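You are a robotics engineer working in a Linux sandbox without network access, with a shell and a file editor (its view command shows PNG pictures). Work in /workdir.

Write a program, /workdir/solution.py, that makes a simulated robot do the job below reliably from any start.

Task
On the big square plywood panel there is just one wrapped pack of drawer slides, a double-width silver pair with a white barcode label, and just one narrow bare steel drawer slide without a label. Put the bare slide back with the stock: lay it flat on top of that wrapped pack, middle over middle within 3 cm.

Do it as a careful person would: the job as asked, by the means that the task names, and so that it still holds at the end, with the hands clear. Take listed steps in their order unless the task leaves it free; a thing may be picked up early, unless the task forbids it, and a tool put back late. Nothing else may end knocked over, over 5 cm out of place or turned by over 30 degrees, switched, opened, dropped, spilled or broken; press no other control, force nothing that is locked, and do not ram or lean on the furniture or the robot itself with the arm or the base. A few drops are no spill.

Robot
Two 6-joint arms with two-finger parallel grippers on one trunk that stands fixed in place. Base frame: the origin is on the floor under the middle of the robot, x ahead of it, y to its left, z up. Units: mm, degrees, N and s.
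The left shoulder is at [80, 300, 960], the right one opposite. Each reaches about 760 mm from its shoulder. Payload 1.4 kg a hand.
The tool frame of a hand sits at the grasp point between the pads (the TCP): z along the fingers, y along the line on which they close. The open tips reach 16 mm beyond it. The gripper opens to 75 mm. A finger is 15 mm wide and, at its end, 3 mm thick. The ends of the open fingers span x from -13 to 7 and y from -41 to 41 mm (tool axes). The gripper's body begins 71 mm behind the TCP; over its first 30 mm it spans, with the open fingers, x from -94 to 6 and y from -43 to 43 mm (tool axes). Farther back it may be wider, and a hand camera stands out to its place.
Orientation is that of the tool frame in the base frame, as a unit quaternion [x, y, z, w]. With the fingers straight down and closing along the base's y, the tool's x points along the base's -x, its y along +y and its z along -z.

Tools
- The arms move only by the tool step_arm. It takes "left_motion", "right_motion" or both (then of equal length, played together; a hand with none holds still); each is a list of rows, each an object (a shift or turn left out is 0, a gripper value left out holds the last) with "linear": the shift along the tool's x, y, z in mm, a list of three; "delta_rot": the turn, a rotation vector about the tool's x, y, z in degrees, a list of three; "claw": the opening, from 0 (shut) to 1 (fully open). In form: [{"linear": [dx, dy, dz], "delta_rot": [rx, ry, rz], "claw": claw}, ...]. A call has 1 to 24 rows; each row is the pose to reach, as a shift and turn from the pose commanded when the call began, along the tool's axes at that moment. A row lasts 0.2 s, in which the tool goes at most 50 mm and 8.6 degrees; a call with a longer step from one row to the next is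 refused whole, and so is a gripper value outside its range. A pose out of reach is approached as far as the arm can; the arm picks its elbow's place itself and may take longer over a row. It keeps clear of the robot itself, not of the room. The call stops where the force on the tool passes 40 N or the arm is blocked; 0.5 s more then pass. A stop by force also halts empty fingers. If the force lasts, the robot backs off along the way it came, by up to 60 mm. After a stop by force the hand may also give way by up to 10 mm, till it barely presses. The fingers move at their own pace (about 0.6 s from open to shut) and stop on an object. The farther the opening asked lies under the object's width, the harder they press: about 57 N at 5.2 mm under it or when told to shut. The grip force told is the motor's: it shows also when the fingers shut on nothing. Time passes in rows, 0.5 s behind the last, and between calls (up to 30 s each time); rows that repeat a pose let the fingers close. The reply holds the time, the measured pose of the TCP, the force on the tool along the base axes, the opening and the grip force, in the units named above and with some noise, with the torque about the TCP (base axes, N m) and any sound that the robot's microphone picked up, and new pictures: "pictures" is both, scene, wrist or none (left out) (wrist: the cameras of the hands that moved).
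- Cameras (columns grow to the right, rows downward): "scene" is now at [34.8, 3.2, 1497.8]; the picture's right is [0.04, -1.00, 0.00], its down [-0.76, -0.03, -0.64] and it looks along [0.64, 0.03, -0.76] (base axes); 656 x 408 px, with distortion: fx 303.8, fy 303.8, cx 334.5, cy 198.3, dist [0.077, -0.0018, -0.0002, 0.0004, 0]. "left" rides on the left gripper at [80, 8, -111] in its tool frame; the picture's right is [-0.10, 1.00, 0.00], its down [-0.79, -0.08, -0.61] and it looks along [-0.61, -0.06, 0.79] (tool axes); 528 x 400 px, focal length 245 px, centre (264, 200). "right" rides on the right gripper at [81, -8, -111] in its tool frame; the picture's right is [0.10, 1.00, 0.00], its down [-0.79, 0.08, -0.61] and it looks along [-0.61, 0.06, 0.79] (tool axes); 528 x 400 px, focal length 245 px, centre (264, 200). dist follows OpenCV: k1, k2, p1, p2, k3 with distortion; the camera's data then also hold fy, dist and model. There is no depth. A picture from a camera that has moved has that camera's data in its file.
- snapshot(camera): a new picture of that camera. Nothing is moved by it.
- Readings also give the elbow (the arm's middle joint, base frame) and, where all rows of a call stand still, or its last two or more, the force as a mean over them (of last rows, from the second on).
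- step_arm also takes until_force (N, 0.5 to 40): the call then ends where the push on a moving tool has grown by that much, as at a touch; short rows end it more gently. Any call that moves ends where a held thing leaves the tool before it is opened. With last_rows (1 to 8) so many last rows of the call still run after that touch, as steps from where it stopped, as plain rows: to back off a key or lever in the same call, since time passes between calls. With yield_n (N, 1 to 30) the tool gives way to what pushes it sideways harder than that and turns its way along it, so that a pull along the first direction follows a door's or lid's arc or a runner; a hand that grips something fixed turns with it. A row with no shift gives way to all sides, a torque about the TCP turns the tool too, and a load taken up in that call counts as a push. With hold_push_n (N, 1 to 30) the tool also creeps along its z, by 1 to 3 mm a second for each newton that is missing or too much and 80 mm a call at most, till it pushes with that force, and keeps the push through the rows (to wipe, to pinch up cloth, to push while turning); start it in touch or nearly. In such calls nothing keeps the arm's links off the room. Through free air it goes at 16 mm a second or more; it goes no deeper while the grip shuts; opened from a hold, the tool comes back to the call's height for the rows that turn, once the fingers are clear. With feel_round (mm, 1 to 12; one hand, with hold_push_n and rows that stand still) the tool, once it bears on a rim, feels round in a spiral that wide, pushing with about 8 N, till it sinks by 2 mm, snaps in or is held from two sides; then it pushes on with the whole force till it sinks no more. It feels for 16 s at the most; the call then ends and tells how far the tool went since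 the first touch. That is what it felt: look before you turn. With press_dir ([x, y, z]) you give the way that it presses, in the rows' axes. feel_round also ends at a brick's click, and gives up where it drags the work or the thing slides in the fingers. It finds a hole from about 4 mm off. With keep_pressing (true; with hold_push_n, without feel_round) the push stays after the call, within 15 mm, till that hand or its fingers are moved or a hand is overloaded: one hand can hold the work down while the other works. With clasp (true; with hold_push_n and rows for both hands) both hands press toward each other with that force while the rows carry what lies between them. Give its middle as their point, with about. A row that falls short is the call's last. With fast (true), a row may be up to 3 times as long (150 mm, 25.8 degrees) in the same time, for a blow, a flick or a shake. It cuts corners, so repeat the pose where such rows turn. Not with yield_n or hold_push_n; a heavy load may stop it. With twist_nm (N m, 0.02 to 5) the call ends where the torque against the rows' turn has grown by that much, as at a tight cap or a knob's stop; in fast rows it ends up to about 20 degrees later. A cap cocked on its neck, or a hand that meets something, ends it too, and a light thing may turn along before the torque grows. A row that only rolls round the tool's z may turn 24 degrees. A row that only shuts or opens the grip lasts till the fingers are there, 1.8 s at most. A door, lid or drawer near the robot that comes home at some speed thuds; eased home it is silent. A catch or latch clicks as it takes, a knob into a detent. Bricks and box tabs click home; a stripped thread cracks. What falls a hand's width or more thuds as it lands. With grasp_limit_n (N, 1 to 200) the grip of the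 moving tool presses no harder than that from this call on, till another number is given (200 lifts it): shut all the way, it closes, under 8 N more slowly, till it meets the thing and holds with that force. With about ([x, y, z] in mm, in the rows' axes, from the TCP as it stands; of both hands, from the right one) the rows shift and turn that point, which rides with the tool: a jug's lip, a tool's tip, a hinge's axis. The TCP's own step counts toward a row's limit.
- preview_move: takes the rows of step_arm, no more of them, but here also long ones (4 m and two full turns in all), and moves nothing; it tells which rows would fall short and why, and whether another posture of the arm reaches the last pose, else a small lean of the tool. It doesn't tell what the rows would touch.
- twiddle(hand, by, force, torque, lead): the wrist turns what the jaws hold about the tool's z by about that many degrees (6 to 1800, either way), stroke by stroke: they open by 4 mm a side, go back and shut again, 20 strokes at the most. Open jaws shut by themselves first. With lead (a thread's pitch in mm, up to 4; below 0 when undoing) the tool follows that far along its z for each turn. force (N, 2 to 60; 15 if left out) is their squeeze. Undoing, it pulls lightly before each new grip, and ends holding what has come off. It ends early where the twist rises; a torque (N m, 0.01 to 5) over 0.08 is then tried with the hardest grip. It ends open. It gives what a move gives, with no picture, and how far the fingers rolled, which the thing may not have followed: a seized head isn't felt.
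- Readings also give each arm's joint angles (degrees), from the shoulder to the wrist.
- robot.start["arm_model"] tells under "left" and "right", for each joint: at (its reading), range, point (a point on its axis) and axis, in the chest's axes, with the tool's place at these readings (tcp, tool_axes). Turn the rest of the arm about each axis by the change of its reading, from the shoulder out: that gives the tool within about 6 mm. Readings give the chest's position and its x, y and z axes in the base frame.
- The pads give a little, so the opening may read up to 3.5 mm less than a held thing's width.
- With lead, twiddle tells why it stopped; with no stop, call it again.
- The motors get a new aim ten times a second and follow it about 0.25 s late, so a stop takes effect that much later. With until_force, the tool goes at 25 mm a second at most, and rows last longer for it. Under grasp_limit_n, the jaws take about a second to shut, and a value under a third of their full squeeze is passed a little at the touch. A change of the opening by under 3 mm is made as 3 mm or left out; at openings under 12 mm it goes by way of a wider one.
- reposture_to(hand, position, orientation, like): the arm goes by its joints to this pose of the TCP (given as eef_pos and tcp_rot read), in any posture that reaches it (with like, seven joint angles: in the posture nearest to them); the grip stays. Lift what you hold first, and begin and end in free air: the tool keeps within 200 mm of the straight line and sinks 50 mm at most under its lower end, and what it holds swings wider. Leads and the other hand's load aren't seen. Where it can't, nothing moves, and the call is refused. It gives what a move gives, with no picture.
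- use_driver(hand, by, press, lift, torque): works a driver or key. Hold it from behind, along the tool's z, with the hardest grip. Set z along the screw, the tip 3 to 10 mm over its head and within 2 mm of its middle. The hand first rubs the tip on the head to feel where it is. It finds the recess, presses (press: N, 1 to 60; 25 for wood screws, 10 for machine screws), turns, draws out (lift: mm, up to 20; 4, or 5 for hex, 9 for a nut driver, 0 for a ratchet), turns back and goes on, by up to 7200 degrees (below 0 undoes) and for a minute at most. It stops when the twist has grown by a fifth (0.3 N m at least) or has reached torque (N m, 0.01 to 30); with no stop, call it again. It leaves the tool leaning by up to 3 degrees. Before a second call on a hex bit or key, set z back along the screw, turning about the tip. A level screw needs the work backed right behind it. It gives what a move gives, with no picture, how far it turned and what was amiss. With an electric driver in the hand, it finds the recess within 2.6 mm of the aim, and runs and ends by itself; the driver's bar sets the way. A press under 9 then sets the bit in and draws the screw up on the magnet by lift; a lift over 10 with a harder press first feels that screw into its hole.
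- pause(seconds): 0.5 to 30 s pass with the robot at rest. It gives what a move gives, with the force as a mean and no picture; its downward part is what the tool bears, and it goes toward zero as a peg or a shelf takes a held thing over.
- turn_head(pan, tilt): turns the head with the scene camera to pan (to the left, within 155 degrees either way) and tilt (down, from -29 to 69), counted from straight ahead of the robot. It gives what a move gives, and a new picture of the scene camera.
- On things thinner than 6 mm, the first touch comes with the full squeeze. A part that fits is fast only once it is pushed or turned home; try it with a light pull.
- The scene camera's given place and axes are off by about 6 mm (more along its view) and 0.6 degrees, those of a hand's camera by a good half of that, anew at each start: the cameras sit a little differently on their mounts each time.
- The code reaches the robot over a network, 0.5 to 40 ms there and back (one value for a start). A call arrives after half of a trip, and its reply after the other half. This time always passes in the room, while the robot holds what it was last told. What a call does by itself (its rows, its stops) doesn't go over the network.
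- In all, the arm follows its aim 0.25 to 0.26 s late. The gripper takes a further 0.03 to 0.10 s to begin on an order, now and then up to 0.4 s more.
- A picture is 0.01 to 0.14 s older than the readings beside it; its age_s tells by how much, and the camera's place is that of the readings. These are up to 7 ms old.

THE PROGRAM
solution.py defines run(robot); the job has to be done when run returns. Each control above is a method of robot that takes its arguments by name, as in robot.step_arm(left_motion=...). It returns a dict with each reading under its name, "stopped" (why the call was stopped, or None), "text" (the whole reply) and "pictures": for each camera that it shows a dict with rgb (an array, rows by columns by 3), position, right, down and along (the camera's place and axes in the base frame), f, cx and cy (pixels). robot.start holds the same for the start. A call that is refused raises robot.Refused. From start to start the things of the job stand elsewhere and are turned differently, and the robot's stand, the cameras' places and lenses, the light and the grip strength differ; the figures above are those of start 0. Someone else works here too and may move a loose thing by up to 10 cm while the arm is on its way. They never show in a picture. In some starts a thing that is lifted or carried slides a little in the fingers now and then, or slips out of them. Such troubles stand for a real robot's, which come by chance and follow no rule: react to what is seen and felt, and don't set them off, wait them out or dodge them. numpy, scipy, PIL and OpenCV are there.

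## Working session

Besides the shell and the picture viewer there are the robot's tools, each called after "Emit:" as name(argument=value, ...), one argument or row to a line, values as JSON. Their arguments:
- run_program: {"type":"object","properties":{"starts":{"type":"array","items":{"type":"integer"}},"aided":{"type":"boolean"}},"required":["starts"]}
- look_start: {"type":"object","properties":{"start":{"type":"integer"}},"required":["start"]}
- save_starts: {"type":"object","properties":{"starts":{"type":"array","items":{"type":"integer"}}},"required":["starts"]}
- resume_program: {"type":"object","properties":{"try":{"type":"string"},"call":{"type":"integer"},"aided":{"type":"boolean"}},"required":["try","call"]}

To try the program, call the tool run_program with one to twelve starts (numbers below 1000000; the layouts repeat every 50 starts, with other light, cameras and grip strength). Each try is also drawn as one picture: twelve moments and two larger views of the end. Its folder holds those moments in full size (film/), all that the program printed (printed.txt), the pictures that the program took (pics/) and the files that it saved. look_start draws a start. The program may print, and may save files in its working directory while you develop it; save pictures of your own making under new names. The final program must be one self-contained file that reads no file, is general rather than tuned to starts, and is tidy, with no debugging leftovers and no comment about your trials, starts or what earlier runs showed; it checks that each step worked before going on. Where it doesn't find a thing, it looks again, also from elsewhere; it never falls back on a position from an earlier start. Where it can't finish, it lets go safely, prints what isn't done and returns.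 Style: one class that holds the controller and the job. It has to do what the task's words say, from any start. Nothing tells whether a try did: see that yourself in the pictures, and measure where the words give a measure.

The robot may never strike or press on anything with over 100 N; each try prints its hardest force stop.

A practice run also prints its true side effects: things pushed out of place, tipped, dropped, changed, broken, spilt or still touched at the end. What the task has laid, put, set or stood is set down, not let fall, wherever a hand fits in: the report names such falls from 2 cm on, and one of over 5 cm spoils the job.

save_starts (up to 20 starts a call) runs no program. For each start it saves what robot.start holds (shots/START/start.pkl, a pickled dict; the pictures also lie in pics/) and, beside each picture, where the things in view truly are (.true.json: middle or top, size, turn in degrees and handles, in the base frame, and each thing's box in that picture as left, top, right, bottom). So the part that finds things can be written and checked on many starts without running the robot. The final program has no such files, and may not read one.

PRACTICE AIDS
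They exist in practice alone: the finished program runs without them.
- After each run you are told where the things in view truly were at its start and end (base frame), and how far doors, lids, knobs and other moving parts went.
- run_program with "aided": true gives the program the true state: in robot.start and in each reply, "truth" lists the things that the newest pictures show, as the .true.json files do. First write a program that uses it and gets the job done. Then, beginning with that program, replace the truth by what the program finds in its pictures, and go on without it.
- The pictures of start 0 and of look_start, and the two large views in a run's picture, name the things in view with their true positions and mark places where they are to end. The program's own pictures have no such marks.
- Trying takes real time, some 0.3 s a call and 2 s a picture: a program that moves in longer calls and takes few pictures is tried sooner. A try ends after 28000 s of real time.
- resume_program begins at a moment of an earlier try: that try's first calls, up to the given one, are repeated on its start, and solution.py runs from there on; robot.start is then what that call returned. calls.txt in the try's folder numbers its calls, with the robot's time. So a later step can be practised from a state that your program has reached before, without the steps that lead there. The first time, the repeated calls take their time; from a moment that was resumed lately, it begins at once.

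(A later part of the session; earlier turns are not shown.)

```bash
cd /workdir; sed -n 1,330p solution.py
```

```text
"""Lay the bare drawer slide on top of the wrapped pack, middle over middle."""
import contextlib

import cv2
import numpy as np
from scipy import ndimage, stats
from scipy.spatial.transform import Rotation

# The work (mm).
PANEL_Z = 932.0
SLIDE_LENGTH, SLIDE_WIDTH, SLIDE_HEIGHT = 500.0, 45.0, 13.0
PACK_LENGTH, PACK_WIDTH, PACK_HEIGHT = 505.0, 93.0, 15.0
SLIDE_SIZE = np.array([SLIDE_LENGTH, SLIDE_WIDTH, SLIDE_HEIGHT])
PACK_SIZE = np.array([PACK_LENGTH, PACK_WIDTH, PACK_HEIGHT])
PACK_TOP = PANEL_Z + PACK_HEIGHT
SLIDE_WEIGHT = 5.4

# The arms (mm). Model joints: azimuth, shoulder, elbow, wrist pitch, wrist swing, roll.
SIDES = {"left": 1, "right": -1}
SHOULDER_OFFSET, UPPER_ARM, FOREARM, WRIST, HAND, TCP_OFFSET = 20.0, 264.0, 252.3, 73.8, 167.3, 44.3
JOINT_LOW = np.array([-140.0, -80.0, 10.0, -95.0, -84.0, -115.0])
JOINT_HIGH = np.array([140.0, 110.0, 155.0, 99.0, 84.0, 115.0])
JOINT_STIFFNESS = np.array([80.0, 80.0, 80.0, 10.0, 10.0, 10.0])
PARK_JOINTS = np.array([62.0, -8.0, 80.0, 80.0, 0.0, 30.0])
# Outer corners of the gripper's body and of its camera, in the tool frame.
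HAND_HULL = np.array([[x, y, -71.0] for x in (-94, 6) for y in (-46, 46)]
                     + [[102.0, y, -100.0] for y in (-28, 28)])
# Rods (from, to, radius) that enclose the fingers, the gripper's body and the camera.
HAND_LINKS = [([0, -25, 0], [0, 25, 0], 26), ([-15, -25, -40], [-15, 25, -40], 40),
              ([-44, -20, -85], [-44, 20, -85], 66), ([-44, 0, -100], [-44, 0, -167], 52),
              ([-20, 0, -150], [85, 0, -115], 32)]

# The job (mm, N, degrees).
HEAD_POSES = [(0, 48), (20, 44), (-20, 44), (0, 60), (8, 38), (-8, 54)]
HOVER = 42.0          # height of the fingertips for the last look before they go down
CARRY_HEIGHT = 46.0   # height of the carried slide over the pack
MOST_SAG = 52.0       # an arm that ends a call farther from its command may count as blocked
TRAILING = 0.02       # share of its way by which the soft arm stays behind
DRAG_PRESS = 6.0      # push of the fingertips on a slide that they draw along
DRAG_SLACK = 13.0     # way that the fingertips go before the slide follows
HOOK_BACK = 40.0      # how far behind its middle they go down to hook it
EDGE_MARGIN = 32.0    # least distance of its middle from the panel's front edge
EASY_REACH = 515.0    # x up to which a hand can take it from straight above
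OUT_OF_REACH = 1000   # cost of a place that is only a stage on the way to the laying arm
GOOD_MISS = 21.0      # middle to middle, from which on it is laid again if a hand can take it
WORST_MISS = 26.0     # the most that counts as done, leaving room for the error of the camera
ROUNDS = 30


class SlideStacker:
    """Controller and job.

    The job goes in rounds: park the arms, find the slide and the pack, and do the next useful
    thing. A step that does not work out raises RuntimeError, and the next round looks afresh.

    A bar pose is (x, y, z, heading, roll, pitch): the slide's middle as it would lie flat, the
    height of its lowest long edge, and its turns. Roll tips it about that edge. A grip is
    (hand, lean, offset, width): the fingers close across the slide, leaning along it. With a
    width of 0 they are shut and empty, and the bar pose is that of their tips.
    """

    def __init__(self, robot):
        self.robot = robot
        self.reply = robot.start
        self.aim = {hand: self.tool_reading(hand) for hand in SIDES}  # commanded poses
        self.load = 0.0                    # weight that the command makes up for
        self.held = None                   # grip with which the slide is held
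        self.pack = None                   # bar pose
        self.slide = None                  # bar pose
        self.edge = None                   # the panel's front edge, x = offset + slope * y
        self.obstacles = np.zeros((0, 2))
        self.surveyed = None               # view of the last survey
        self.bare_pack = None              # view, pose and match of the pack with nothing on it
        self.sight_error = np.zeros(2)     # from the scene camera's places to those of the hands
        self.lay_error = np.zeros(2)       # how far off its aim the slide comes to lie
        self.flicker = 60                  # pixels that may change without anything having moved
        self.laid = False                  # whether the slide was last set down on the pack
        self.stalls = 0                    # rounds for which the slide has stayed where it is
        self.misses = 0                    # grips that missed it

    # ------------------------------------------------------------------ geometry

    @staticmethod
    def unit(heading):
        angle = np.radians(heading)
        return np.stack([np.cos(angle), np.sin(angle)], -1)

    @staticmethod
    def wrap(angle, period=360.0):
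        return (angle + period / 2) % period - period / 2

    @staticmethod
    def turn(axes, *angles):
        angles = np.stack(np.broadcast_arrays(*angles), -1)
        matrices = Rotation.from_euler(axes, angles.reshape(-1, len(axes)), degrees=True).as_matrix()
        return matrices.reshape(angles.shape[:-1] + (3, 3))

    @staticmethod
    def stack(*columns):
        return np.stack(np.broadcast_arrays(*columns), -1).astype(float)

    @staticmethod
    def arm_root(hand):
        return np.array([60.0, 300.0 * SIDES[hand], 960.0])

    def joints(self, hand, position, axes):
        """Inverse kinematics; gives the joints and the span from shoulder to wrist."""
        x, y, z = axes[..., 0], axes[..., 1], axes[..., 2]
        wrist = position - HAND * z - TCP_OFFSET * x - self.arm_root(hand)
        azimuth = np.arctan2(wrist[..., 1], wrist[..., 0])
        out = self.stack(np.cos(azimuth), np.sin(azimuth), 0)
        pitch = np.arctan2((z * out).sum(-1), z[..., 2]) % (2 * np.pi)
        reach = np.hypot(wrist[..., 0], wrist[..., 1]) - SHOULDER_OFFSET - WRIST * np.sin(pitch)
        rise = wrist[..., 2] - WRIST * np.cos(pitch)
        span = np.hypot(reach, rise)
        elbow = np.arccos(np.clip((span ** 2 - UPPER_ARM ** 2 - FOREARM ** 2) / (2 * UPPER_ARM * FOREARM),
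                                  -1, np.cos(np.radians(JOINT_LOW[2] + 2))))
        shoulder = np.arctan2(reach, rise) - np.arctan2(FOREARM * np.sin(elbow), UPPER_ARM + FOREARM * np.cos(elbow))
        swing = np.arcsin(np.clip(z[..., 1] * out[..., 0] - z[..., 0] * out[..., 1], -1, 1))
        swing_axis = out * np.cos(pitch)[..., None] - self.stack(0, 0, np.sin(pitch))
        roll = np.arctan2((y * swing_axis).sum(-1), (x * swing_axis).sum(-1))
        return np.degrees(self.stack(azimuth, shoulder, elbow, pitch - shoulder - elbow, swing, roll)), span

    def forward(self, hand, joints):
        azimuth, shoulder, elbow, bend, swing, roll = np.radians(joints)
        out = np.array([np.cos(azimuth), np.sin(azimuth), 0.0])

        def link(angle):
            return out * np.sin(angle) + [0.0, 0.0, np.cos(angle)]

        pitch = shoulder + elbow + bend
        wrist = (self.arm_root(hand) + SHOULDER_OFFSET * out + UPPER_ARM * link(shoulder)
                 + FOREARM * link(shoulder + elbow) + WRIST * link(pitch))
        z = link(pitch) * np.cos(swing) + np.array([-out[1], out[0], 0.0]) * np.sin(swing)
        swing_axis = link(pitch + np.pi / 2)
        x = swing_axis * np.cos(roll) - np.cross(z, swing_axis) * np.sin(roll)
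        return wrist + HAND * z + TCP_OFFSET * x, np.stack([x, np.cross(z, x), z], 1)

    def strain(self, hand, position, axes):
        """0 for an easy pose, 1 at the limit of the arm."""
        joints, span = self.joints(hand, position, axes)
        parts = [(span - 486) / 23, (joints[..., 3] - 85) / 12, (np.abs(joints[..., 5]) - 102) / 10,
                 (np.abs(joints[..., 4]) - 60) / 15, (joints[..., 2] - 135) / 15]
        return np.maximum(np.max(parts, 0), 0)

    def seat(self, lean, offset):
        """Place of the TCP in the slide's axes, from the middle of its underside."""
        cos, sin = np.cos(np.radians(lean)), np.sin(np.radians(lean))
        return self.stack(offset - 3 * cos - 11 * sin, 0, 16 * cos + np.maximum(7 * sin, -13 * sin))

    def underside(self, bar, width=SLIDE_WIDTH):
        """Axes of the slide, and the way from the point of a bar pose to the middle of its underside."""
        axes = self.turn("ZYX", bar[..., 3], bar[..., 5], bar[..., 4])
        flat = self.turn("Z", bar[..., 3])
        return axes, np.sign(bar[..., 4:5]) * width / 2 * (axes[..., 1] - flat[..., 1])

    def tool_pose(self, grip, bar):
        _, lean, offset, width = grip
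        axes, shift = self.underside(bar, width)
        position = bar[..., :3] + shift + (axes @ self.seat(lean, offset)[..., None])[..., 0]
        position[..., :2] += self.sight_error
        return position, axes @ self.turn("Y", 180.0 - lean)

    def bar_strain(self, grip, bar):
        return self.strain(grip[0], *self.tool_pose(grip, bar))

    def hand_bottom(self, grip, bar):
        position, axes = self.tool_pose(grip, bar)
        return position[..., 2] + (axes[..., 2, :] @ HAND_HULL.T).min(-1)

    def gap(self, bar, points, length=SLIDE_LENGTH, width=SLIDE_WIDTH):
        """Distance from a bar's outline to the nearest of the points."""
        if not len(points):
            return np.full(bar.shape[:-1], np.inf)
        away = points - bar[..., None, :2]
        along = np.abs((away * self.unit(bar[..., None, 3])).sum(-1)) - length / 2
        across = np.abs((away * self.unit(bar[..., None, 3] + 90)).sum(-1)) - width / 2
        return np.hypot(np.maximum(along, 0), np.maximum(across, 0)).min(-1)

    def outline(self, bar, length, width):
        grid = self.stack(np.linspace(-length / 2, length / 2, 21)[:, None], [-width / 2, 0, width / 2])
        return bar[:2] + grid.reshape(-1, 2) @ np.array([self.unit(bar[3]), self.unit(bar[3] + 90)])

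    def inside_edge(self, point):
        """How far a point lies behind the panel's front edge."""
        return point[..., 0] - self.edge[0] - self.edge[1] * point[..., 1]

    # ------------------------------------------------------------------ motion

    def tool_reading(self, hand):
        return (np.array(self.reply[hand + "_eef_pos"], float),
                Rotation.from_quat(self.reply[hand + "_tcp_rot"]).as_matrix())

    def bar_reading(self, grip, near):
        position, axes = self.tool_reading(grip[0])
        slide_axes = axes @ self.turn("Y", grip[1] - 180.0)
        heading, pitch, roll = Rotation.from_matrix(slide_axes).as_euler("ZYX", degrees=True)
        bar = np.array([0, 0, 0, near[3] + self.wrap(heading - near[3]), roll, pitch])
        bar[:3] = position - self.tool_pose(grip, bar)[0]
        return bar

    def motor_aim(self, hand, position, axes, load):
        """The command, within the joints' ranges, under which the soft arm bears a load at this pose."""
        joints = np.clip(self.joints(hand, position, axes)[0], JOINT_LOW, JOINT_HIGH)
        height = self.forward(hand, joints)[0][2]
        levers = np.array([self.forward(hand, joints + step)[0][2] - height for step in 0.01 * np.eye(6)])
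        sag = np.degrees(load * levers / 1000 / np.radians(0.01) / JOINT_STIFFNESS)
        return self.forward(hand, np.clip(joints + sag, JOINT_LOW, JOINT_HIGH))

    def bearable(self, grip, bar):
        """The greatest load under which the arm may come to rest at a bar pose."""
        aims = [self.motor_aim(grip[0], *self.tool_pose(grip, bar), load)[0] for load in (0.0, -1.0)]
        return MOST_SAG / np.linalg.norm(aims[1] - aims[0])

    def play(self, hand, poses, step=30.0, claw=None, pictures=None, rest=0):
        """Run the tool through poses, at most step mm a row."""
        rows, last = [], self.aim[hand]
        for position, axes in poses:
            turn = Rotation.from_matrix(last[1].T @ axes).as_rotvec(degrees=True)
            count = int(max(np.linalg.norm(position - last[0]) / step, np.linalg.norm(turn) / min(step / 4, 7.5))) + 1
            rows += [(last[0] + (position - last[0]) * part,
                      last[1] @ Rotation.from_rotvec(turn * part, degrees=True).as_matrix())
                     for part in np.arange(1, count + 1) / count]
            last = (position, axes)
        rows += [last] * rest
        for end in range(len(rows), 0, -24)[::-1]:
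            origin, frame = self.aim[hand]
            chunk = rows[max(end - 24, 0):end]
            motion = [{"linear": (frame.T @ (position - origin)).tolist(),
                       "delta_rot": Rotation.from_matrix(frame.T @ axes).as_rotvec(degrees=True).tolist(),
                       **({} if claw is None else {"claw": claw})} for position, axes in chunk]
            wanted = {"pictures": pictures} if pictures and end == len(rows) else {}
            self.reply = self.robot.step_arm(**{hand + "_motion": motion}, **wanted)
            self.aim[hand] = chunk[-1]
            if self.reply["stopped"] or "out of reach" in self.reply["text"]:
                self.aim[hand] = self.tool_reading(hand)
            if self.reply["stopped"]:
                raise RuntimeError(self.reply["stopped"])

    def transit(self, hand, joints, **options):
        """Move the empty hand by its joints, high over the panel."""
        start = self.joints(hand, *self.aim[hand])[0]
        count = int(np.abs(joints - start).sum() / 9) + 2
        floor = min(self.aim[hand][0][2], self.forward(hand, joints)[0][2])
        poses = []
        for part in np.arange(1, count + 1) / count:
            position, axes = self.forward(hand, start + (joints - start) * part)
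            if part < 1:
                position[2] = max(position[2], min(floor + 300 * min(part, 1 - part), PANEL_Z + 125))
            poses.append(self.motor_aim(hand, position, axes, 0.0))
        self.play(hand, poses, step=45.0, **options)

    def withdraw(self, hand, rise):
        """Draw the fingers up and out along themselves."""
        position, axes = self.aim[hand]
        away = np.array([0, 0, 1.0]) - axes[:, 2]
        self.play(hand, [self.motor_aim(hand, position + height * away / away[2], axes, 0.0)
                         for height in np.linspace(0, rise, 5)[1:]], step=12.0)

    def park(self, hand):
        """Take a hand to its place beside the trunk, out of the camera's view."""
        side = SIDES[hand]
        joints = PARK_JOINTS * [side, 1, 1, 1, side, side]
        home = self.forward(hand, joints)
        if np.linalg.norm(home[0] - self.aim[hand][0]) < 5:
            return
        for _ in range(3):
            height = self.tool_reading(hand)[0][2] - PANEL_Z
            if height < 45:
                self.withdraw(hand, 70 - height)
        self.transit(hand, joints)
        with contextlib.suppress(self.robot.Refused):
            self.reply = self.robot.reposture_to(hand=hand, position=home[0].tolist(),
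                                                 orientation=Rotation.from_matrix(home[1]).as_quat().tolist(),
                                                 like=self.reply[hand + "_joint angles"])
            self.aim[hand] = home

    def move(self, grip, bars, load=0.0, step=12.0, **options):
        """Take the hand through bar poses and make up for a load: one for each pose, or one to go over to."""
        bars = np.atleast_2d(bars)
        if np.isscalar(load):
            load = np.interp(np.arange(len(bars)), [-1, min(len(bars), 3) - 1], [self.load, load])
        poses = [self.motor_aim(grip[0], *self.tool_pose(grip, bar), weight) for bar, weight in zip(bars, load)]
        self.load = load[-1]
        self.play(grip[0], poses, step=step, **options)

    def settle(self, grip, bar, load=0.0, **options):
        """Go to a bar pose and take out the error that the readings show; gives the trim used."""
        self.move(grip, bar, load)
        trim = np.clip(bar - self.bar_reading(grip, bar), [-15, -15, -15, -4, -4, -4], [15, 15, 15, 4, 4, 4])
        self.move(grip, bar + trim, load, **options)
        return trim

    def touch_down(self, grip, bar, **options):
        """Lower the hand till it lags behind its command, so that it rests lightly on what is below."""
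        bar = bar.copy()
        self.move(grip, bar + [0, 0, 8, 0, 0, 0], self.load, step=30.0 if self.load else 10.0)
        bar[2] -= 6
        give = 4 + 0.012 * np.linalg.norm(bar[:2] - self.arm_root(grip[0])[:2])
        for _ in range(5):
            self.move(grip, bar, -1.0, step=8.0)
            lag = self.bar_reading(grip, bar)[2] - bar[2]
            if lag > give:
                bar[2] += lag - give
                self.move(grip, bar, -1.0, step=8.0, **options)
                return bar
            bar[2] -= max(give - lag + 2, 7)
        raise RuntimeError("nothing was felt under the hand")

    def set_fingers(self, hand, opening, **options):
        self.play(hand, [self.aim[hand]], claw=opening / 75.0, **options)

    def holding(self, hand):
        return SLIDE_WIDTH / 2 < self.reply[hand + "_grip_width"] < SLIDE_WIDTH + 4

    # ------------------------------------------------------------------ planning

    def grasp_options(self, grip, spots, heading):
        """Cost and roll of the best way to take a slide that lies at each of the spots."""
        rolls = np.array([0, -4, 4, -8, 8, -11, 11])
        bars = self.stack(spots[:, None, 0], spots[:, None, 1], PANEL_Z, heading, rolls, 0)
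        strain = self.bar_strain(grip, bars)
        above = np.min([self.bar_strain(grip, bars + [0, 0, HOVER, 0, extra, 0]) for extra in (-14, 0, 14)], 0)
        cost = 25 * strain ** 2 + 8 * above ** 2 + 0.004 * grip[1] ** 2
        cost += (0.25 + self.misses) * rolls ** 2 + 60 * (np.abs(rolls) > 8)
        cost[(strain > 1) | (above > 1.2)] = np.inf
        palms = spots + grip[2] * self.unit(heading)
        fingers = palms[:, None] + self.stack([-12, 12, -12, 12], [-41, -41, 41, 41]) @ self.turn("Z", -heading)[:2, :2]
        on_pack = self.pack_gap(palms[:, None]) + self.pack_gap(spots[:, None]) == 0
        cost[(self.pack_gap(fingers) < 8) & ~on_pack] = np.inf
```

```bash
cd /workdir; sed -n 330,650p solution.py
```

```text
        cost[(self.pack_gap(fingers) < 8) & ~on_pack] = np.inf
        cost[self.gap(self.stack(*palms.T, 0, heading), self.obstacles, 200, 100) < 10] = np.inf
        return cost.min(1), rolls[cost.argmin(1)]

    def laying_option(self, grip, heading):
        """Cost and bar pose of the best way to lay the slide on the pack: in line, and little tipped."""
        skew, roll, short = np.meshgrid([0, -4, 4, -15, 15, -30, 30, -50, 50, -70, 70, 90],
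                                        np.arange(-68, 69, 2), [0, 6, 12, 20, 30], indexing="ij")
        final = heading + self.wrap(self.pack[3] + skew - heading, 180)
        toward = self.arm_root(grip[0])[:2] - self.pack[:2]
        middle = self.pack[:2] + TRAILING * (self.pack - self.slide)[:2] - self.lay_error
        spot = middle + short[..., None] * toward / np.linalg.norm(toward)
        bars = self.stack(spot[..., 0], spot[..., 1], PACK_TOP, final, roll, 0)
        strain = self.bar_strain(grip, bars)
        cost = (0.7 * np.abs(roll) + 1.2 * np.maximum(np.abs(roll) - 50, 0) + 4 * np.abs(skew)
                + 2 * short + 0.05 * short ** 2 + 30 * strain ** 2)
        cost[(strain > 1) | (self.hand_bottom(grip, bars) < PACK_TOP + 6)] = np.inf
        best = np.unravel_index(cost.argmin(), cost.shape)
        return cost[best], bars[best]

    def grips(self, offsets=(0,)):
        for hand in SIDES:
            for heading in self.slide[3] + np.array([0, 180]):
                for lean in range(-30, 36, 5):
                    for offset in offsets:
                        yield (hand, lean, offset, SLIDE_WIDTH), self.wrap(heading)

    def free_spots(self):
        """Places on the panel to which the slide can be moved straight, without turning it."""
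        along, across = np.meshgrid(np.arange(-340, 341, 20), [0, -20, -40, -70, -110, 15, 50], indexing="ij")
        heading = self.slide[3]
        inward = self.unit(heading + 90) * np.sign(self.unit(heading + 90)[0])
        moves = along.reshape(-1, 1) * self.unit(heading) + across.reshape(-1, 1) * inward
        ways = self.slide[:2] + moves[:, None] * np.linspace(0.2, 1, 5)[:, None]
        bars = self.stack(ways[..., 0], ways[..., 1], 0, heading, 0, 0)
        things = np.vstack([self.obstacles, self.outline(self.pack, PACK_LENGTH + 40, PACK_WIDTH + 8)])
        free = self.gap(bars, things).min(1) >= min(25, self.gap(self.slide, things) - 1)
        free &= self.inside_edge(ways[:, -1]) >= min(45, self.inside_edge(self.slide) - 3)
        free &= (np.linalg.norm(moves, axis=1) > 25) & (self.clearance(bars[:, -1]) > 12)
        effort = 0.03 * np.abs(along) + 0.1 * np.abs(across)
        return ways[free, -1], effort.ravel()[free]

    def plan(self):
        """Action, grip, start and goal that lay the slide, or first shift it to where that is easier; or None."""
        spots, effort = self.free_spots()
        spots = np.vstack([self.slide[:2], spots])
        worth = np.full(len(spots), np.inf)
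        flat = self.slide[2] == PACK_TOP or self.clearance(self.slide) > 0
        best = (np.inf, None)
        for grip, heading in self.grips():
            laying, goal = self.laying_option(grip, heading)
            if np.isfinite(laying):
                taking, rolls = self.grasp_options(grip, spots, heading)
                afar = OUT_OF_REACH + np.linalg.norm(spots - self.arm_root(grip[0])[:2], axis=1)
                worth = np.minimum(worth, np.minimum(taking, afar) + laying)
                if flat and taking[0] + laying < best[0]:
                    start = self.stack(*self.slide[:3], heading, rolls[0], 0)
                    best = (taking[0] + laying, (self.lay, grip, start, goal))
        worth[1:] += effort + 22
        useful = np.r_[0, 1 + np.flatnonzero(worth[1:] < min(best[0], max(worth[0], OUT_OF_REACH)))]
        if len(useful) > 1:
            for grip, heading in self.grips((0, -60, 60, -110, 110, -160, 160, -195, 195, -225, 225)):
                if np.isinf(self.grasp_options(grip, spots[:1], heading)[0][0]):
                    continue
                taking, rolls = self.grasp_options(grip, spots[useful], heading)
                cost = worth[useful] + 0.5 * (taking + taking[0]) + 0.02 * abs(grip[2])
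                pick = 1 + cost[1:].argmin()
                if cost[pick] < best[0]:
                    start = self.stack(*self.slide[:3], heading, rolls[0], 0)
                    goal = self.stack(*spots[useful[pick]], PANEL_Z, heading, rolls[pick], 0)
                    best = (cost[pick], (self.shift, grip, start, goal))
        return best[1]

    def tipped(self, grip, bars):
        """The way through bars with the least roll that keeps it in reach; the first and last roll stay.

        Roll costs most at the start, so that the elbow bends a little all along. Its friction then
        helps to bear the load.
        """
        rolls = np.arange(-80, 81, 1.0)
        grid = np.repeat(bars[:, None], len(rolls), 1)
        grid[..., 4] = rolls
        strain = self.bar_strain(grip, grid)
        cost = 60 * strain ** 2 + np.linspace(5, 0.05, len(bars))[:, None] * np.abs(rolls)
        bend = 0.2 * (rolls[:, None] - rolls) ** 2
        total, choices = 0.2 * (rolls - bars[0, 4]) ** 2, []
        for row in cost[1:]:
            choices.append((total + bend).argmin(1))
            total = (total + bend).min(1) + row
        index = [np.abs(rolls - bars[-1, 4]).argmin()]
        for choice in reversed(choices):
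            index.insert(0, choice[index[0]])
        way = bars.copy()
        way[1:-1, 4] = rolls[index[1:-1]]
        return way, strain[np.arange(len(bars)), index].max()

    def route(self, grip, start, goal):
        """Bar poses that lift the slide and carry it over the goal, clear of what stands about."""
        robot_parts = np.array([[150.0, y] for y in range(-400, 401, 50)])
        things = np.vstack([self.obstacles, robot_parts])
        lifted, above = self.off_edge(start), self.hover(grip, goal, CARRY_HEIGHT)
        lifted[2] = above[2]
        along = self.unit(start[3]) * ((goal - start)[:2] @ self.unit(start[3]))
        best = (np.inf, None)
        for shift in ((goal - lifted)[:2] / 2, along, (goal - lifted)[:2] - along):
            for turned in (0.5, 0.0, 1.0):
                via = lifted + self.stack(*shift, 0, turned * (goal - start)[3], 0, 0)
                corners = np.array([start, lifted, via, above])
                length = np.r_[0, np.cumsum(np.linalg.norm(np.diff(corners, axis=0) * [1, 1, 2, 4, 0, 0], axis=1) + 1)]
                marks = np.linspace(0, length[-1], int(length[-1] / 17) + 2)
                way, strain = self.tipped(grip, np.array([np.interp(marks, length, column) for column in corners.T]).T)
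                cost = (5 * max(70 - self.gap(way, things).min(), 0) + 200 * max(strain - 1, 0)
                        + 0.05 * length[-1] + 0.1 * np.abs(way[:, 4]).mean())
                if cost < best[0]:
                    best = (cost, way)
        return best[1]

    def off_edge(self, bar):
        """The bar pose moved in from the panel's edge, so that a slide that slips there stays on the panel."""
        return bar + [np.clip(55 - self.inside_edge(bar), 0, 25), 0, 0, 0, 0, 0]

    def hover(self, grip, bar, height):
        """The pose that high over a bar pose, rolled as far as the arm needs."""
        bars = bar + self.stack(0, 0, height, 0, np.arange(-16, 17, 2), 0)
        return bars[(self.bar_strain(grip, bars) ** 2 + 0.04 * np.abs(bars[:, 4] - bar[4])).argmin()]

    def pointer(self, tips):
        """Grip and first bar pose with which the shut fingers best follow these places, or None."""
        skew, roll = np.meshgrid([0, -15, 15, -30, 30, -45, 45], np.arange(-66, 67, 3), indexing="ij")
        best = (np.inf, None)
        for (hand, lean, offset, _), heading in self.grips():
            grip = (hand, lean, offset, 0.0)
            bars = self.stack(*tips.T, heading + skew[..., None], roll[..., None], 0)
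            first = bars[..., 0, :]
            above = np.min([self.bar_strain(grip, first + [0, 0, HOVER, 0, extra, 0]) for extra in (-14, 0, 14)], 0)
            strain = np.maximum(self.bar_strain(grip, bars).max(-1), above - 0.2)
            cost = 60 * strain ** 2 + np.abs(roll) + 0.03 * skew ** 2 + 0.01 * lean ** 2
            cost[(strain > 1) | (self.hand_bottom(grip, first) < tips[0, 2] - 8)] = np.inf
            pick = np.unravel_index(cost.argmin(), cost.shape)
            if cost[pick] < best[0]:
                best = (cost[pick], (grip, first[pick]))
        return best[1]

    def drag_holds(self, forward):
        """Where the fingertips can start to draw the slide forward, and how far past its middle they then are.

        They hook behind a slide that may lean on the pack and press on the top of a free one. Where
        the one has not moved it, they try the other.
        """
        holds = [(self.slide[:3] + [0, 0, SLIDE_HEIGHT], DRAG_SLACK)]
        behind = self.slide[:2] - HOOK_BACK * forward
        if (self.clearance(self.slide) < 8) != (self.stalls % 2):
            if self.pack_gap((behind + 6 * self.unit(np.arange(0, 360, 45)))[:, None]).max() == 0:
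                holds.insert(0, (np.r_[behind, PACK_TOP], -SLIDE_WIDTH / 2))
            elif self.pack_gap(np.linspace(behind, self.slide[:2], 5)) > 10:
                holds.insert(0, (np.r_[behind, PANEL_Z], -SLIDE_WIDTH / 2))
        return holds

    def drag_way(self):
        """The move across itself that brings the slide nearer to an arm and clear of the pack, or None."""
        lengths = np.r_[0, np.arange(10, 131, 5), -np.arange(10, 131, 5)]
        moves = lengths[:, None] * self.unit(self.slide[3] + 90)
        ways = self.slide[:2] + moves[:, None] * np.linspace(0.2, 1, 5)[:, None]
        bars = self.stack(ways[..., 0], ways[..., 1], 0, self.slide[3], 0, 0)
        ends, room = ways[:, -1], self.clearance(bars)
        cost = (np.maximum(ends[:, 0] - EASY_REACH, 0) + 0.5 * np.maximum(50 - self.inside_edge(ends), 0)
                + 3 * np.maximum(45 - room[:, -1], 0) + 0.1 * np.abs(lengths))
        allowed = (self.inside_edge(ends) >= EDGE_MARGIN) & (self.gap(bars, self.obstacles).min(1) > 15)
        allowed &= room.min(1) >= min(room[0, 0], 15)
        if self.slide[2] < PACK_TOP and room[0, 0] == 0:
            allowed &= self.pack_gap(ways[:, :1]) > self.pack_gap(ways[0, :1])
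        cost[1:][~allowed[1:]] = np.inf
        return moves[cost.argmin()] if cost.argmin() else None

    # ------------------------------------------------------------------ seeing

    @staticmethod
    def sample(picture, image, points):
        """Values of an image at the places where points of the room show in it; 0 outside."""
        away = points - np.asarray(picture["position"])
        depth = np.maximum(away @ picture["along"], 1.0)
        x, y = away @ picture["right"] / depth, away @ picture["down"] / depth
        k1, k2, p1, p2, k3 = picture.get("dist", [0.0] * 5)
        square = np.minimum(x * x + y * y, 4.0)
        gain = 1 + square * (k1 + square * (k2 + square * k3))
        column = picture["cx"] + picture["f"] * (x * gain + 2 * p1 * x * y + p2 * (square + 2 * x * x))
        row = picture["cy"] + picture.get("fy", picture["f"]) * (y * gain + 2 * p2 * x * y + p1 * (square + 2 * y * y))
        return ndimage.map_coordinates(image, [row, column], order=1)

    @staticmethod
    def rays(picture):
        """Unit direction of each pixel in the base frame."""
        height, width = picture["rgb"].shape[:2]
        pixels = np.dstack(np.meshgrid(np.arange(width), np.arange(height))).astype(float)
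        lens = np.array([[picture["f"], 0, picture["cx"]], [0, picture["fy"], picture["cy"]], [0, 0, 1]])
        flat = cv2.undistortPoints(pixels.reshape(-1, 1, 2), lens, np.array(picture["dist"], float))
        rays = flat.reshape(height, width, 2) @ np.array([picture["right"], picture["down"]]) + picture["along"]
        return rays / np.linalg.norm(rays, axis=-1, keepdims=True)

    @staticmethod
    def ground(view, z):
        """Where each pixel's ray meets the level z."""
        return view["position"] + view["rays"] * (z - view["position"][2]) / np.minimum(view["rays"][..., 2:], -0.01)

    def covered(self, view, bar, size, margin):
        """Pixels in which a box at a bar pose shows."""
        axes, shift = self.underside(bar)
        origin = (view["position"] - bar[:3] - shift) @ axes - [0, 0, size[2] / 2]
        rays = view["rays"] @ axes + 1e-9
        first, second = ((side * (size / 2 + margin) - origin) / rays for side in (-1, 1))
        return np.minimum(first, second).max(-1) < np.maximum(first, second).min(-1)

    def behind_arms(self, view):
        """Pixels that the arms may hide, from a chain of balls along each."""
        hidden = np.zeros(view["rays"].shape[:2], bool)
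        for hand in SIDES:
            position, axes = self.tool_reading(hand)
            azimuth, *bends = self.joints(hand, position, axes)[0][:4]
            frame = self.turn("ZY", azimuth, sum(bends))
            swing = position + axes @ [-TCP_OFFSET, 0, -HAND]
            wrist = swing - WRIST * frame[:, 2]
            elbow = np.array(self.reply[hand + "_elbow"], float)
            bend = elbow + 0.3 * (wrist - elbow) + [0, 0, 55]
            links = [(self.arm_root(hand), elbow, 70), (elbow, bend, 72), (bend, wrist + [0, 0, 15], 52),
                     (elbow + frame @ [0, 25, 0] + [0, 0, 60], elbow - frame @ [0, 25, 0] + [0, 0, 60], 62),
                     (wrist, swing, 60), (swing, swing - 70 * frame[:, 0], 50)]
            links += [(position + axes @ start, position + axes @ end, radius) for start, end, radius in HAND_LINKS]
            for start, end, radius in links:
                for centre in np.linspace(start, end, int(np.linalg.norm(end - start) / radius * 1.6) + 2):
                    away = centre - view["position"]
                    hidden |= view["rays"] @ away > np.sqrt(max(away @ away - radius ** 2, 0))
        return hidden

    def read_scene(self):
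        """The newest scene picture with, per pixel, its brightness against the plywood and its
        evidence for steel: 1 for steel, -1 for wood, 0 where it is dark or hidden."""
        view = dict(self.reply["pictures"]["scene"])
        view["position"] = np.array(view["position"], float)
        view["rays"] = self.rays(view)
        view["open"] = ~self.behind_arms(view)
        rgb = cv2.GaussianBlur(view["rgb"].astype(np.float32), (0, 0), 0.6) + 6
        light, blue = np.log(rgb).mean(-1), np.log(rgb[..., 2] / rgb[..., 0])
        x, y, _ = np.moveaxis(self.ground(view, PANEL_Z), -1, 0)
        middle = view["open"] & (np.abs(x - 690) < 160) & (np.abs(y + 60) < 360)
        if middle.sum() < 300:
            raise RuntimeError("the panel is not in view")
        blue -= np.quantile(blue[middle], 0.4)
        view["light"] = light - np.median(light[middle & (blue < 0.02)])
        view["detail"] = light - cv2.GaussianBlur(light, (0, 0), 1.5)
        samples = blue[middle & (blue > 0.1) & (view["light"] > -1)]
        contrast = np.clip(np.median(samples), 0.14, 0.35) if len(samples) > 100 else 0.2
        steel = np.clip((blue / contrast - 0.52) / 0.35, -1, 1)
        glare = (rgb.min(-1) > 240) & (view["light"] > 0.15)
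        steel[glare] = np.maximum(steel[glare], 0.4)
        view["steel"] = steel * np.clip((view["light"] + 1.6) / 0.4, 0, 1) * view["open"]
        self.edge = self.edge or self.find_edge(view)
        view["panel"] = view["open"] & (self.inside_edge(self.ground(view, PANEL_Z)) > 0)
        view["steel"] *= view["panel"]
        return view

    def search(self, view, evidence, size):
        """Rough bar pose at which a flat box of this size gathers the most evidence."""
        cell = 5.0
        x, y = np.meshgrid(np.arange(150, 1150, cell), np.arange(-750, 750, cell), indexing="ij")
        plan = self.sample(view, evidence, self.stack(x, y, PANEL_Z + size[2] / 2)).astype(np.float32)
        offsets = self.stack(*np.meshgrid(*[np.arange(-55, 56) * cell] * 2, indexing="ij"))
        best = (-np.inf, None)
        for heading in np.arange(0, 180, 3.0):
            outside = np.maximum(np.abs(offsets @ self.unit(heading)) - size[0] / 2,
                                 np.abs(offsets @ self.unit(heading + 90)) - size[1] / 2 - 5)
            kernel = (outside < 0) - 0.6 * ((outside >= 0) & (outside < 12))
            score = cv2.filter2D(plan, -1, kernel.astype(np.float32), borderType=cv2.BORDER_CONSTANT)
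            score[x > 950] = -np.inf
            peak = np.unravel_index(score.argmax(), score.shape)
            if score[peak] > best[0]:
                best = (score[peak], self.stack(x[peak], y[peak], PANEL_Z, heading, 0, 0))
        return best[1]

    def refine(self, bar, card, score, reach):
        """Shift and turn a bar pose, coarse to fine, till the points of a card that rides with it score best."""
        start = bar
        for _ in range(12):
            steps = np.stack(np.meshgrid(*[np.linspace(-reach, reach, 5)] * 3), -1).reshape(-1, 3)
            spots = bar[:2] + steps[:, :2] @ np.array([self.unit(bar[3]), self.unit(bar[3] + 90)])
            bars = self.stack(*spots.T, bar[2], bar[3] + steps[:, 2] / 5, bar[4], bar[5])
            drift = np.linalg.norm((bars - start)[:, :4] * [1, 1, 0, 3], axis=1)
            best = (score(bars[:, None, :3] + card @ self.turn("Z", -bars[:, 3])) - 6e-5 * drift).argmax()
            bar = bars[best]
            if np.abs(steps[best]).max() < reach:
                reach *= 0.4
            if reach < 0.6:
                break
        return bar

    def fit(self, view, evidence, bar, size, reach=12.0):
        """The bar pose at which a box's outline holds the evidence and its rim holds none, and the mean inside."""
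        ends = size[0] / 2 + np.arange(-19.5, 48, 3.0)
        along = np.r_[-ends[::-1], np.linspace(-1, 1, 30) * (size[0] / 2 - 30), ends]
        card = self.stack(along[:, None], np.arange(-100, 101, 2.5), size[2] / 2)
        rays = bar[:3] + card @ self.turn("Z", -bar[3]) - view["position"]
        sight = {"position": view["position"], "rays": rays}
        inside, near = (self.covered(sight, bar, size, margin) for margin in (0.0, np.array([18, 9, 0])))
        area = np.gradient(along)[:, None] * near
        weights = (np.where(inside, area, -area) / area[inside].sum())[near]
        card = card[near]
        floor = np.where(weights > 0, -np.inf, -1)

        def score(points):
            return np.maximum(self.sample(view, evidence, points), floor) @ weights

        bar = self.refine(bar, card, score, reach)
        points = bar[:3] + card @ self.turn("Z", -bar[3])
        seen = self.sample(view, view["panel"].astype(float), points) @ np.maximum(weights, 0)
        return bar, self.sample(view, evidence, points) @ np.maximum(weights, 0) / max(seen, 0.5)

    def follow_pack(self, view, bar):
        """The pose near a bar pose at which the pack looks most as it did when bare, and how much so."""
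        before, pose, _ = self.bare_pack
        card = self.stack(np.linspace(-265, 265, 60)[:, None], np.arange(-64, 65, 3.0), PACK_HEIGHT - 3).reshape(-1, 3)
        detail, steel = (self.sample(before, before[name], pose[:3] + card @ self.turn("Z", -pose[3]))
                         for name in ("detail", "steel"))
```

```bash
cd /workdir; sed -n 650,960p solution.py
```

```text
                         for name in ("detail", "steel"))
        shown = self.sample(view, view["open"].astype(float), bar[:3] + card @ self.turn("Z", -bar[3])) > 0.9
        marks, outline = shown & (np.abs(detail) > 0.04), shown & (np.abs(steel) < 0.7)
        if min(marks.sum(), outline.sum()) < 30:
            return bar, 0.0

        def likeness(points):
            errors = ((self.sample(view, view["detail"], points[..., marks, :]) - detail[marks]) / 0.04,
                      (self.sample(view, view["steel"], points[..., outline, :]) - steel[outline]) / 0.4)
            return np.mean([np.exp(-error ** 2).mean(-1) for error in errors], 0)

        bar = self.refine(bar, card, likeness, 5.0)
        return bar, likeness(bar[:3] + card @ self.turn("Z", -bar[3]))

    def slide_evidence(self, view):
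        """Evidence for the slide: steel beside the pack and, on the pack, detail that it did not show when bare."""
        evidence = view["steel"].copy()
        on_pack = self.covered(view, self.pack, PACK_SIZE, 2.0)
        evidence[on_pack] = -0.5
        if self.bare_pack is not None:
            before, pose, _ = self.bare_pack
            points = (self.ground(view, PACK_TOP - 3) - self.pack[:3]) @ self.turn("Z", self.pack[3] - pose[3])
            change = np.abs(view["detail"] - self.sample(before, before["detail"], points + pose[:3]))
            change = ndimage.grey_closing(cv2.GaussianBlur(change, (0, 0), 0.7), 7)[on_pack]
            level = max(0.03, 0.5 * np.quantile(change[view["open"][on_pack]], 0.75))
            evidence[on_pack] = np.clip(2 * (change / level - 1), -0.6, 1)
        return evidence * view["open"]

    def find_edge(self, view):
        """Line of the panel's front edge, where the dark below gives way to plywood."""
        x, y = np.meshgrid(np.arange(220.0, 720.0), np.arange(-520.0, 330.0, 10))
        points = self.stack(x, y, PANEL_Z)
        light, steel = (self.sample(view, view[name], points) for name in ("light", "steel"))
        wood = ndimage.minimum_filter1d(((light > -0.5) & (steel < -0.3)).astype(int), 12, origin=-6)
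        rows, first = np.arange(len(x)), wood.argmax(1)
        clean = (first > 14) & (light[rows, first - 14] < -0.7) & (steel[rows, first - 14] < 0.5)
        if clean.sum() < 10:
            raise RuntimeError("the panel's edge was not found")
        slope, offset = stats.siegelslopes(x[rows, first][clean], y[clean, 0])
        return offset, slope

    def find_obstacles(self, view):
        """Points of the other things that stand on the panel."""
        points = self.ground(view, PANEL_Z + 25)
        other = view["open"] & ((view["steel"] > 0.5) | (view["light"] < -0.9))
        other &= (self.inside_edge(points) > 40) & (points[..., 0] < 900) & (np.abs(points[..., 1]) < 700)
        other &= ~self.covered(view, self.slide, SLIDE_SIZE, 14) & ~self.covered(view, self.pack, PACK_SIZE, 14)
        other = ndimage.binary_opening(other, np.ones((4, 4)))
        return np.unique(np.round(points[other][:, :2] / 15), axis=0) * 15

    def pack_gap(self, points):
        """Distance from the pack's outline to the nearest of the points."""
        return self.gap(self.pack, points, PACK_LENGTH, PACK_WIDTH)

    def clearance(self, bars):
        """Distance between the pack and a slide at each bar pose."""
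        return self.gap(bars, self.outline(self.pack, PACK_LENGTH, PACK_WIDTH))

    def locate(self, view):
        """Find the pack and the slide in a view of the whole panel."""
        pack, likeness = self.follow_pack(view, self.pack) if self.bare_pack else (None, 0.0)
        if likeness < 0.35 or self.fit(view, view["steel"], pack, PACK_SIZE, reach=0.5)[1] < self.bare_pack[2] - 0.05:
            pack, match = self.fit(view, view["steel"], self.search(view, view["steel"], PACK_SIZE), PACK_SIZE)
            if match < 0.5:
                raise RuntimeError("the pack was not found")
            if self.bare_pack:
                pack[3] = self.pack[3] + self.wrap(pack[3] - self.pack[3], 180)
                trials = [pack + [*(aside * self.unit(pack[3] + 90)), 0, 0, 0, 0] for aside in range(-24, 25, 8)]
                followed, likeness = max((self.follow_pack(view, bar) for bar in trials), key=lambda pair: pair[1])
                pack = followed if likeness > 0.35 else pack
        self.pack = pack
        evidence = self.slide_evidence(view)
        trust = np.where(self.covered(view, pack, PACK_SIZE, 2.0), 0.4, 1.0)  # a nudged pack shows change by itself
        slide, match = self.fit(view, evidence, self.search(view, trust * evidence, SLIDE_SIZE), SLIDE_SIZE)
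        sight = (slide[:3] - view["position"]) / (PANEL_Z - view["position"][2])
        raised = slide + self.stack(*(sight * PACK_HEIGHT), 0, 0, 0)
        if self.pack_gap(raised[None, :2]) == 0:
            evidence[(evidence < -0.6) & ~self.covered(view, pack, PACK_SIZE, 6.0)] *= 3
            slide, match = self.fit(view, evidence, raised, SLIDE_SIZE, reach=20.0)
        elif self.clearance(slide) == 0:
            slide[:2] = (slide[:2] + raised[:2]) / 2
        if match < 0.25:
            raise RuntimeError("the slide was not found")
        stayed = self.slide is not None and np.linalg.norm((slide - self.slide)[:2]) < 7
        self.stalls = self.stalls + 1 if stayed else 0
        self.slide = slide
        if self.bare_pack is None or self.clearance(slide) > 30:
            self.bare_pack = (view, pack, self.fit(view, view["steel"], pack, PACK_SIZE, reach=0.5)[1])
        self.obstacles = self.find_obstacles(view)
        self.surveyed = view

    def survey(self):
        """Look at the panel with the arms out of the way, in other directions too; whether both things were found."""
        for hand in SIDES:
            self.park(hand)
        for pan, tilt in 2 * HEAD_POSES:
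            self.reply = self.robot.turn_head(pan=pan, tilt=tilt)
            try:
                self.locate(self.read_scene())
                return True
            except RuntimeError as problem:
                print("Looking again:", problem)
        return False

    def disturbed(self, carried=None):
        """Whether steel has come or gone since the survey, other than by the slide's being carried to a bar pose."""
        view = self.read_scene()
        points = self.ground(view, PANEL_Z)
        flipped = view["steel"] * self.surveyed["steel"] < -0.5
        flipped &= (points[..., 0] < 1000) & (np.abs(points[..., 1]) < 650)
        for hand in SIDES:
            position, axes = self.tool_reading(hand)
            flipped &= np.linalg.norm((points - position + 50 * axes[:, 2])[..., :2], axis=-1) > 130
        if carried is not None:
            flipped &= ~np.where(view["steel"] > 0, self.covered(view, carried, SLIDE_SIZE, 45.0),
                                 self.covered(view, self.slide, SLIDE_SIZE, 15.0))
        count = ndimage.binary_opening(flipped, np.ones((3, 3))).sum()
        if count <= self.flicker * (1 if carried is None else 2.5):
            return False
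        self.flicker *= 2
        return True

    def sight_slide(self, hand, spot):
        """Measure with the hand camera how far across the slide lies from where the scene camera put it.

        The slide shows as two bands rich in edges, with a plain middle and plain ground outside.
        At the pack, whose slides look the same, it is sought only near the last measure.
        """
        picture = self.reply["pictures"][hand]
        light = np.log(cv2.GaussianBlur(picture["rgb"].astype(np.float32), (0, 0), 0.7).mean(-1) + 12)
        heading = self.slide[3] + 180 * (self.unit(self.slide[3]) @ self.aim[hand][1][:2, 0] > 0)
        along = np.arange(-60.0, 50.0, 2)
        along = along[np.abs(along + (spot - self.slide[:2]) @ self.unit(heading)) < SLIDE_LENGTH / 2 - 20]
        across = np.arange(-75.0, 75.1, 0.5)
        side = self.unit(heading + 90)
        offsets = np.arange(-32.0, 32.5, 0.5)
        if self.pack_gap(spot[None]) < SLIDE_WIDTH / 2 + 10:
            offsets = self.sight_error @ side + np.arange(-13.0, 13.5, 0.5)
        best = (0.4, None)
        for skew in np.arange(-7, 7.5, 1.0):
            x, y = np.moveaxis(spot + along[:, None, None] * self.unit(heading + skew) + across[:, None] * side, -1, 0)
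            strip = self.sample(picture, light, self.stack(x, y, self.slide[2] + SLIDE_HEIGHT - 2))
            edges = np.tanh(np.abs(np.median(np.gradient(strip, axis=1), 0)) / 0.035)
            for scale in np.arange(0.85, 1.2, 0.04):
                def band(low, high):
                    return np.interp(offsets[:, None] + scale * np.linspace(low, high, 20), across, edges).mean(1)

                rails = np.array([band(-24, -12), band(12, 24)])
                score = rails.min(0) + 0.5 * rails.mean(0) - band(-8, 8) - 0.4 * (band(-34, -27) + band(27, 34))
                if score.max() > best[0]:
                    best = (score.max(), offsets[score.argmax()])
        if best[1] is not None:
            self.sight_error += (best[1] - self.sight_error @ side) * side

    # ------------------------------------------------------------------ the job

    def reach_over(self, grip, bar, opening):
        """Bring the empty hand over a bar pose and look again; gives the trim that lands it there."""
        hand = grip[0]
        high = self.tool_pose(grip, self.hover(grip, bar, HOVER + 45))
        self.transit(hand, np.clip(self.joints(hand, *high)[0], JOINT_LOW, JOINT_HIGH), claw=opening / 75.0)
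        trim = self.settle(grip, self.hover(grip, bar, HOVER), pictures="both")
        if self.disturbed():
            raise RuntimeError("something on the panel has been moved")
        self.sight_slide(hand, self.slide[:2] + grip[2] * self.unit(bar[3]))
        return trim * [1, 1, 0, 1, 1, 1]

    def take(self, grip, bar):
        """Grip the slide; gives how far from the bar pose the readings put it."""
        self.touch_down(grip, bar + self.reach_over(grip, bar, 75.0))
        self.set_fingers(grip[0], 0.0)
        self.held, self.laid = grip, False
        if abs(self.reply[grip[0] + "_grip_width"] - SLIDE_WIDTH) > 3.5:
            self.misses += 1
            raise RuntimeError("the fingers missed the slide")
        return (self.bar_reading(grip, bar) - bar) * [1, 1, 0, 1, 0, 0]

    def let_go(self, hand):
        """Open the fingers a little, so that the slide settles flat, and draw them out."""
        self.set_fingers(hand, max(55.0, min(self.reply[hand + "_grip_width"] + 8, 75.0)))
        self.held, self.load = None, 0.0
        self.withdraw(hand, 60.0)

    def shift(self, grip, start, goal):
        """Move the slide to a better place on the panel."""
        error = self.take(grip, start)
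        way = np.linspace(start, goal, int(np.linalg.norm((goal - start)[:2]) / 15) + 2) + error
        way[:, 2] = start[2]
        way[:-1] = [self.off_edge(bar) for bar in way[:-1]]
        way = np.array([self.hover(grip, bar, 16) for bar in way])
        load = SLIDE_WEIGHT * 250 / (250 + abs(grip[2]))
        self.move(grip, way[:1], load, step=8.0)
        self.move(grip, way[1:], load, step=16.0)
        trim = self.settle(grip, way[-1], load) * [1, 1, 0, 1, 1, 1]
        self.touch_down(grip, goal + error + trim)
        self.let_go(grip[0])

    def lay(self, grip, start, goal):
        """Carry the slide over the pack and set it down there; back to its place if the pack has gone."""
        error = self.take(grip, start)
        cost, corrected = self.laying_option(grip, start[3])  # with what the hand camera has measured
        goal = (corrected if np.isfinite(cost) else goal) + error / 2  # closing moves both hand and slide
        way = self.route(grip, start + error, goal)
        lifted = min(np.argmax(way[:, 2] > way[-1, 2] - 1), len(way) - 2)
        halt = lifted + 1
        while halt + 1 < len(way) and self.bearable(grip, way[halt + 1]) > SLIDE_WEIGHT:
            halt += 1
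        self.move(grip, way[1:lifted + 1], SLIDE_WEIGHT, step=10.0)
        self.move(grip, way[lifted + 1:halt + 1], SLIDE_WEIGHT, step=30.0, pictures="scene")
        if not self.holding(grip[0]):
            raise RuntimeError("the slide has left the fingers")
        moved = self.disturbed(way[halt] - error)
        if moved:
            print("Putting the slide back: something on the panel has been moved")
            goal = self.off_edge(start)
        rest = way[lifted:halt + 1][::-1] if moved else way[halt:]
        down = np.linspace(rest[-1], goal + [0, 0, 8, 0, 0, 0], 7)[1:]
        loads = SLIDE_WEIGHT * np.r_[np.ones(len(rest) - 1), np.linspace(0.95, 0.5, len(down))]
        self.move(grip, np.vstack([rest[1:], down]), loads, step=30.0)
        self.touch_down(grip, goal)
        self.laid = not moved and self.holding(grip[0])
        self.let_go(grip[0])

    def drag(self, way):
        """Draw the slide across itself by way with the shut fingertips; False if they cannot get at it."""
        forward = way / np.linalg.norm(way)
        for tips, lead in self.drag_holds(forward):
            travel = self.slide[:2] + way + lead * forward - tips[:2]
            found = self.pointer(np.array([tips, tips + [*travel, 0]]))
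            if found:
                break
        else:
            return False
        grip, bar = found
        command = self.touch_down(grip, bar + self.reach_over(grip, bar, 0.0))
        self.laid = False
        end = self.bar_reading(grip, bar)[:2] + travel
        if lead < 0:
            command[:2] += min(HOOK_BACK - 5, travel @ forward) * forward
            self.move(grip, command, self.load, step=8.0)
        press = min(DRAG_PRESS, self.bearable(grip, command))
        self.move(grip, command, -press, step=20.0)
        for _ in range(3):
            rest = end - self.bar_reading(grip, bar)[:2]
            if rest @ forward < 4:
                break
            command[:2] += rest
            self.move(grip, command, -press, step=8.0)
        bar[:3] = self.bar_reading(grip, bar)[:3]
        self.move(grip, [bar, bar + [0, 0, 25, 0, 0, 0], self.hover(grip, bar, 60)], 0.0, step=20.0)
        return True

    def recover(self):
        """After a step has failed: set down what the fingers still hold, and open them."""
        grip, self.load = self.held, 0.0
        if grip is None:
            return
        if self.holding(grip[0]):
            bar = self.bar_reading(grip, self.slide)
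            bar[2], bar[5] = min(bar[2], PANEL_Z), 0
            with contextlib.suppress(RuntimeError):
                self.touch_down(grip, bar)
        self.let_go(grip[0])

    def advance(self, step):
        """Carry out a planned step, or first draw the slide nearer; False if there is nothing to do."""
        way = self.drag_way()
        if step is None:
            return way is not None and self.drag(way)
        action, grip, start, goal = step
        awkward = abs(start[4]) >= 8 and self.slide[2] < PACK_TOP and not self.stalls
        if not (awkward and way is not None and np.linalg.norm(way) >= 20 and self.drag(way)):
            action(grip, start, goal)
        return True

    def work(self):
        """Go on till the slide is seen to lie on the middle of the pack, with the hands clear."""
        for rounds_left in range(ROUNDS, -1, -1):
            try:
                self.recover()
                if not self.survey():
                    print("Not done: the slide and the pack are not both to be found.")
                    return
                miss = self.slide[:2] - self.pack[:2]
                distance, on_pack = np.linalg.norm(miss), self.slide[2] == PACK_TOP
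                if self.laid and on_pack and distance >= GOOD_MISS:
                    self.lay_error = np.clip(self.lay_error + 0.6 * miss, -15, 15)
                good = self.laid and on_pack and distance < GOOD_MISS
                step = self.plan() if rounds_left and not good else None
                if on_pack and distance < WORST_MISS and (step is None or step[0] != self.lay):
                    print(f"Done: the slide lies on the pack, {distance:.0f} mm from its middle"
                          + ("." if self.laid else ", where it came to rest after a slip or a stop."))
                    return
                if not rounds_left or not self.advance(step):
                    print(f"Not done: the slide is {distance:.0f} mm from the middle of the pack, "
                          "and it could not be taken and set down there.")
                    return
            except (RuntimeError, self.robot.Refused) as problem:
                print("Trying again:", problem)
        print("Not done: the arms could not be cleared for a last look at the slide.")


def run(robot):
    SlideStacker(robot).work()
```

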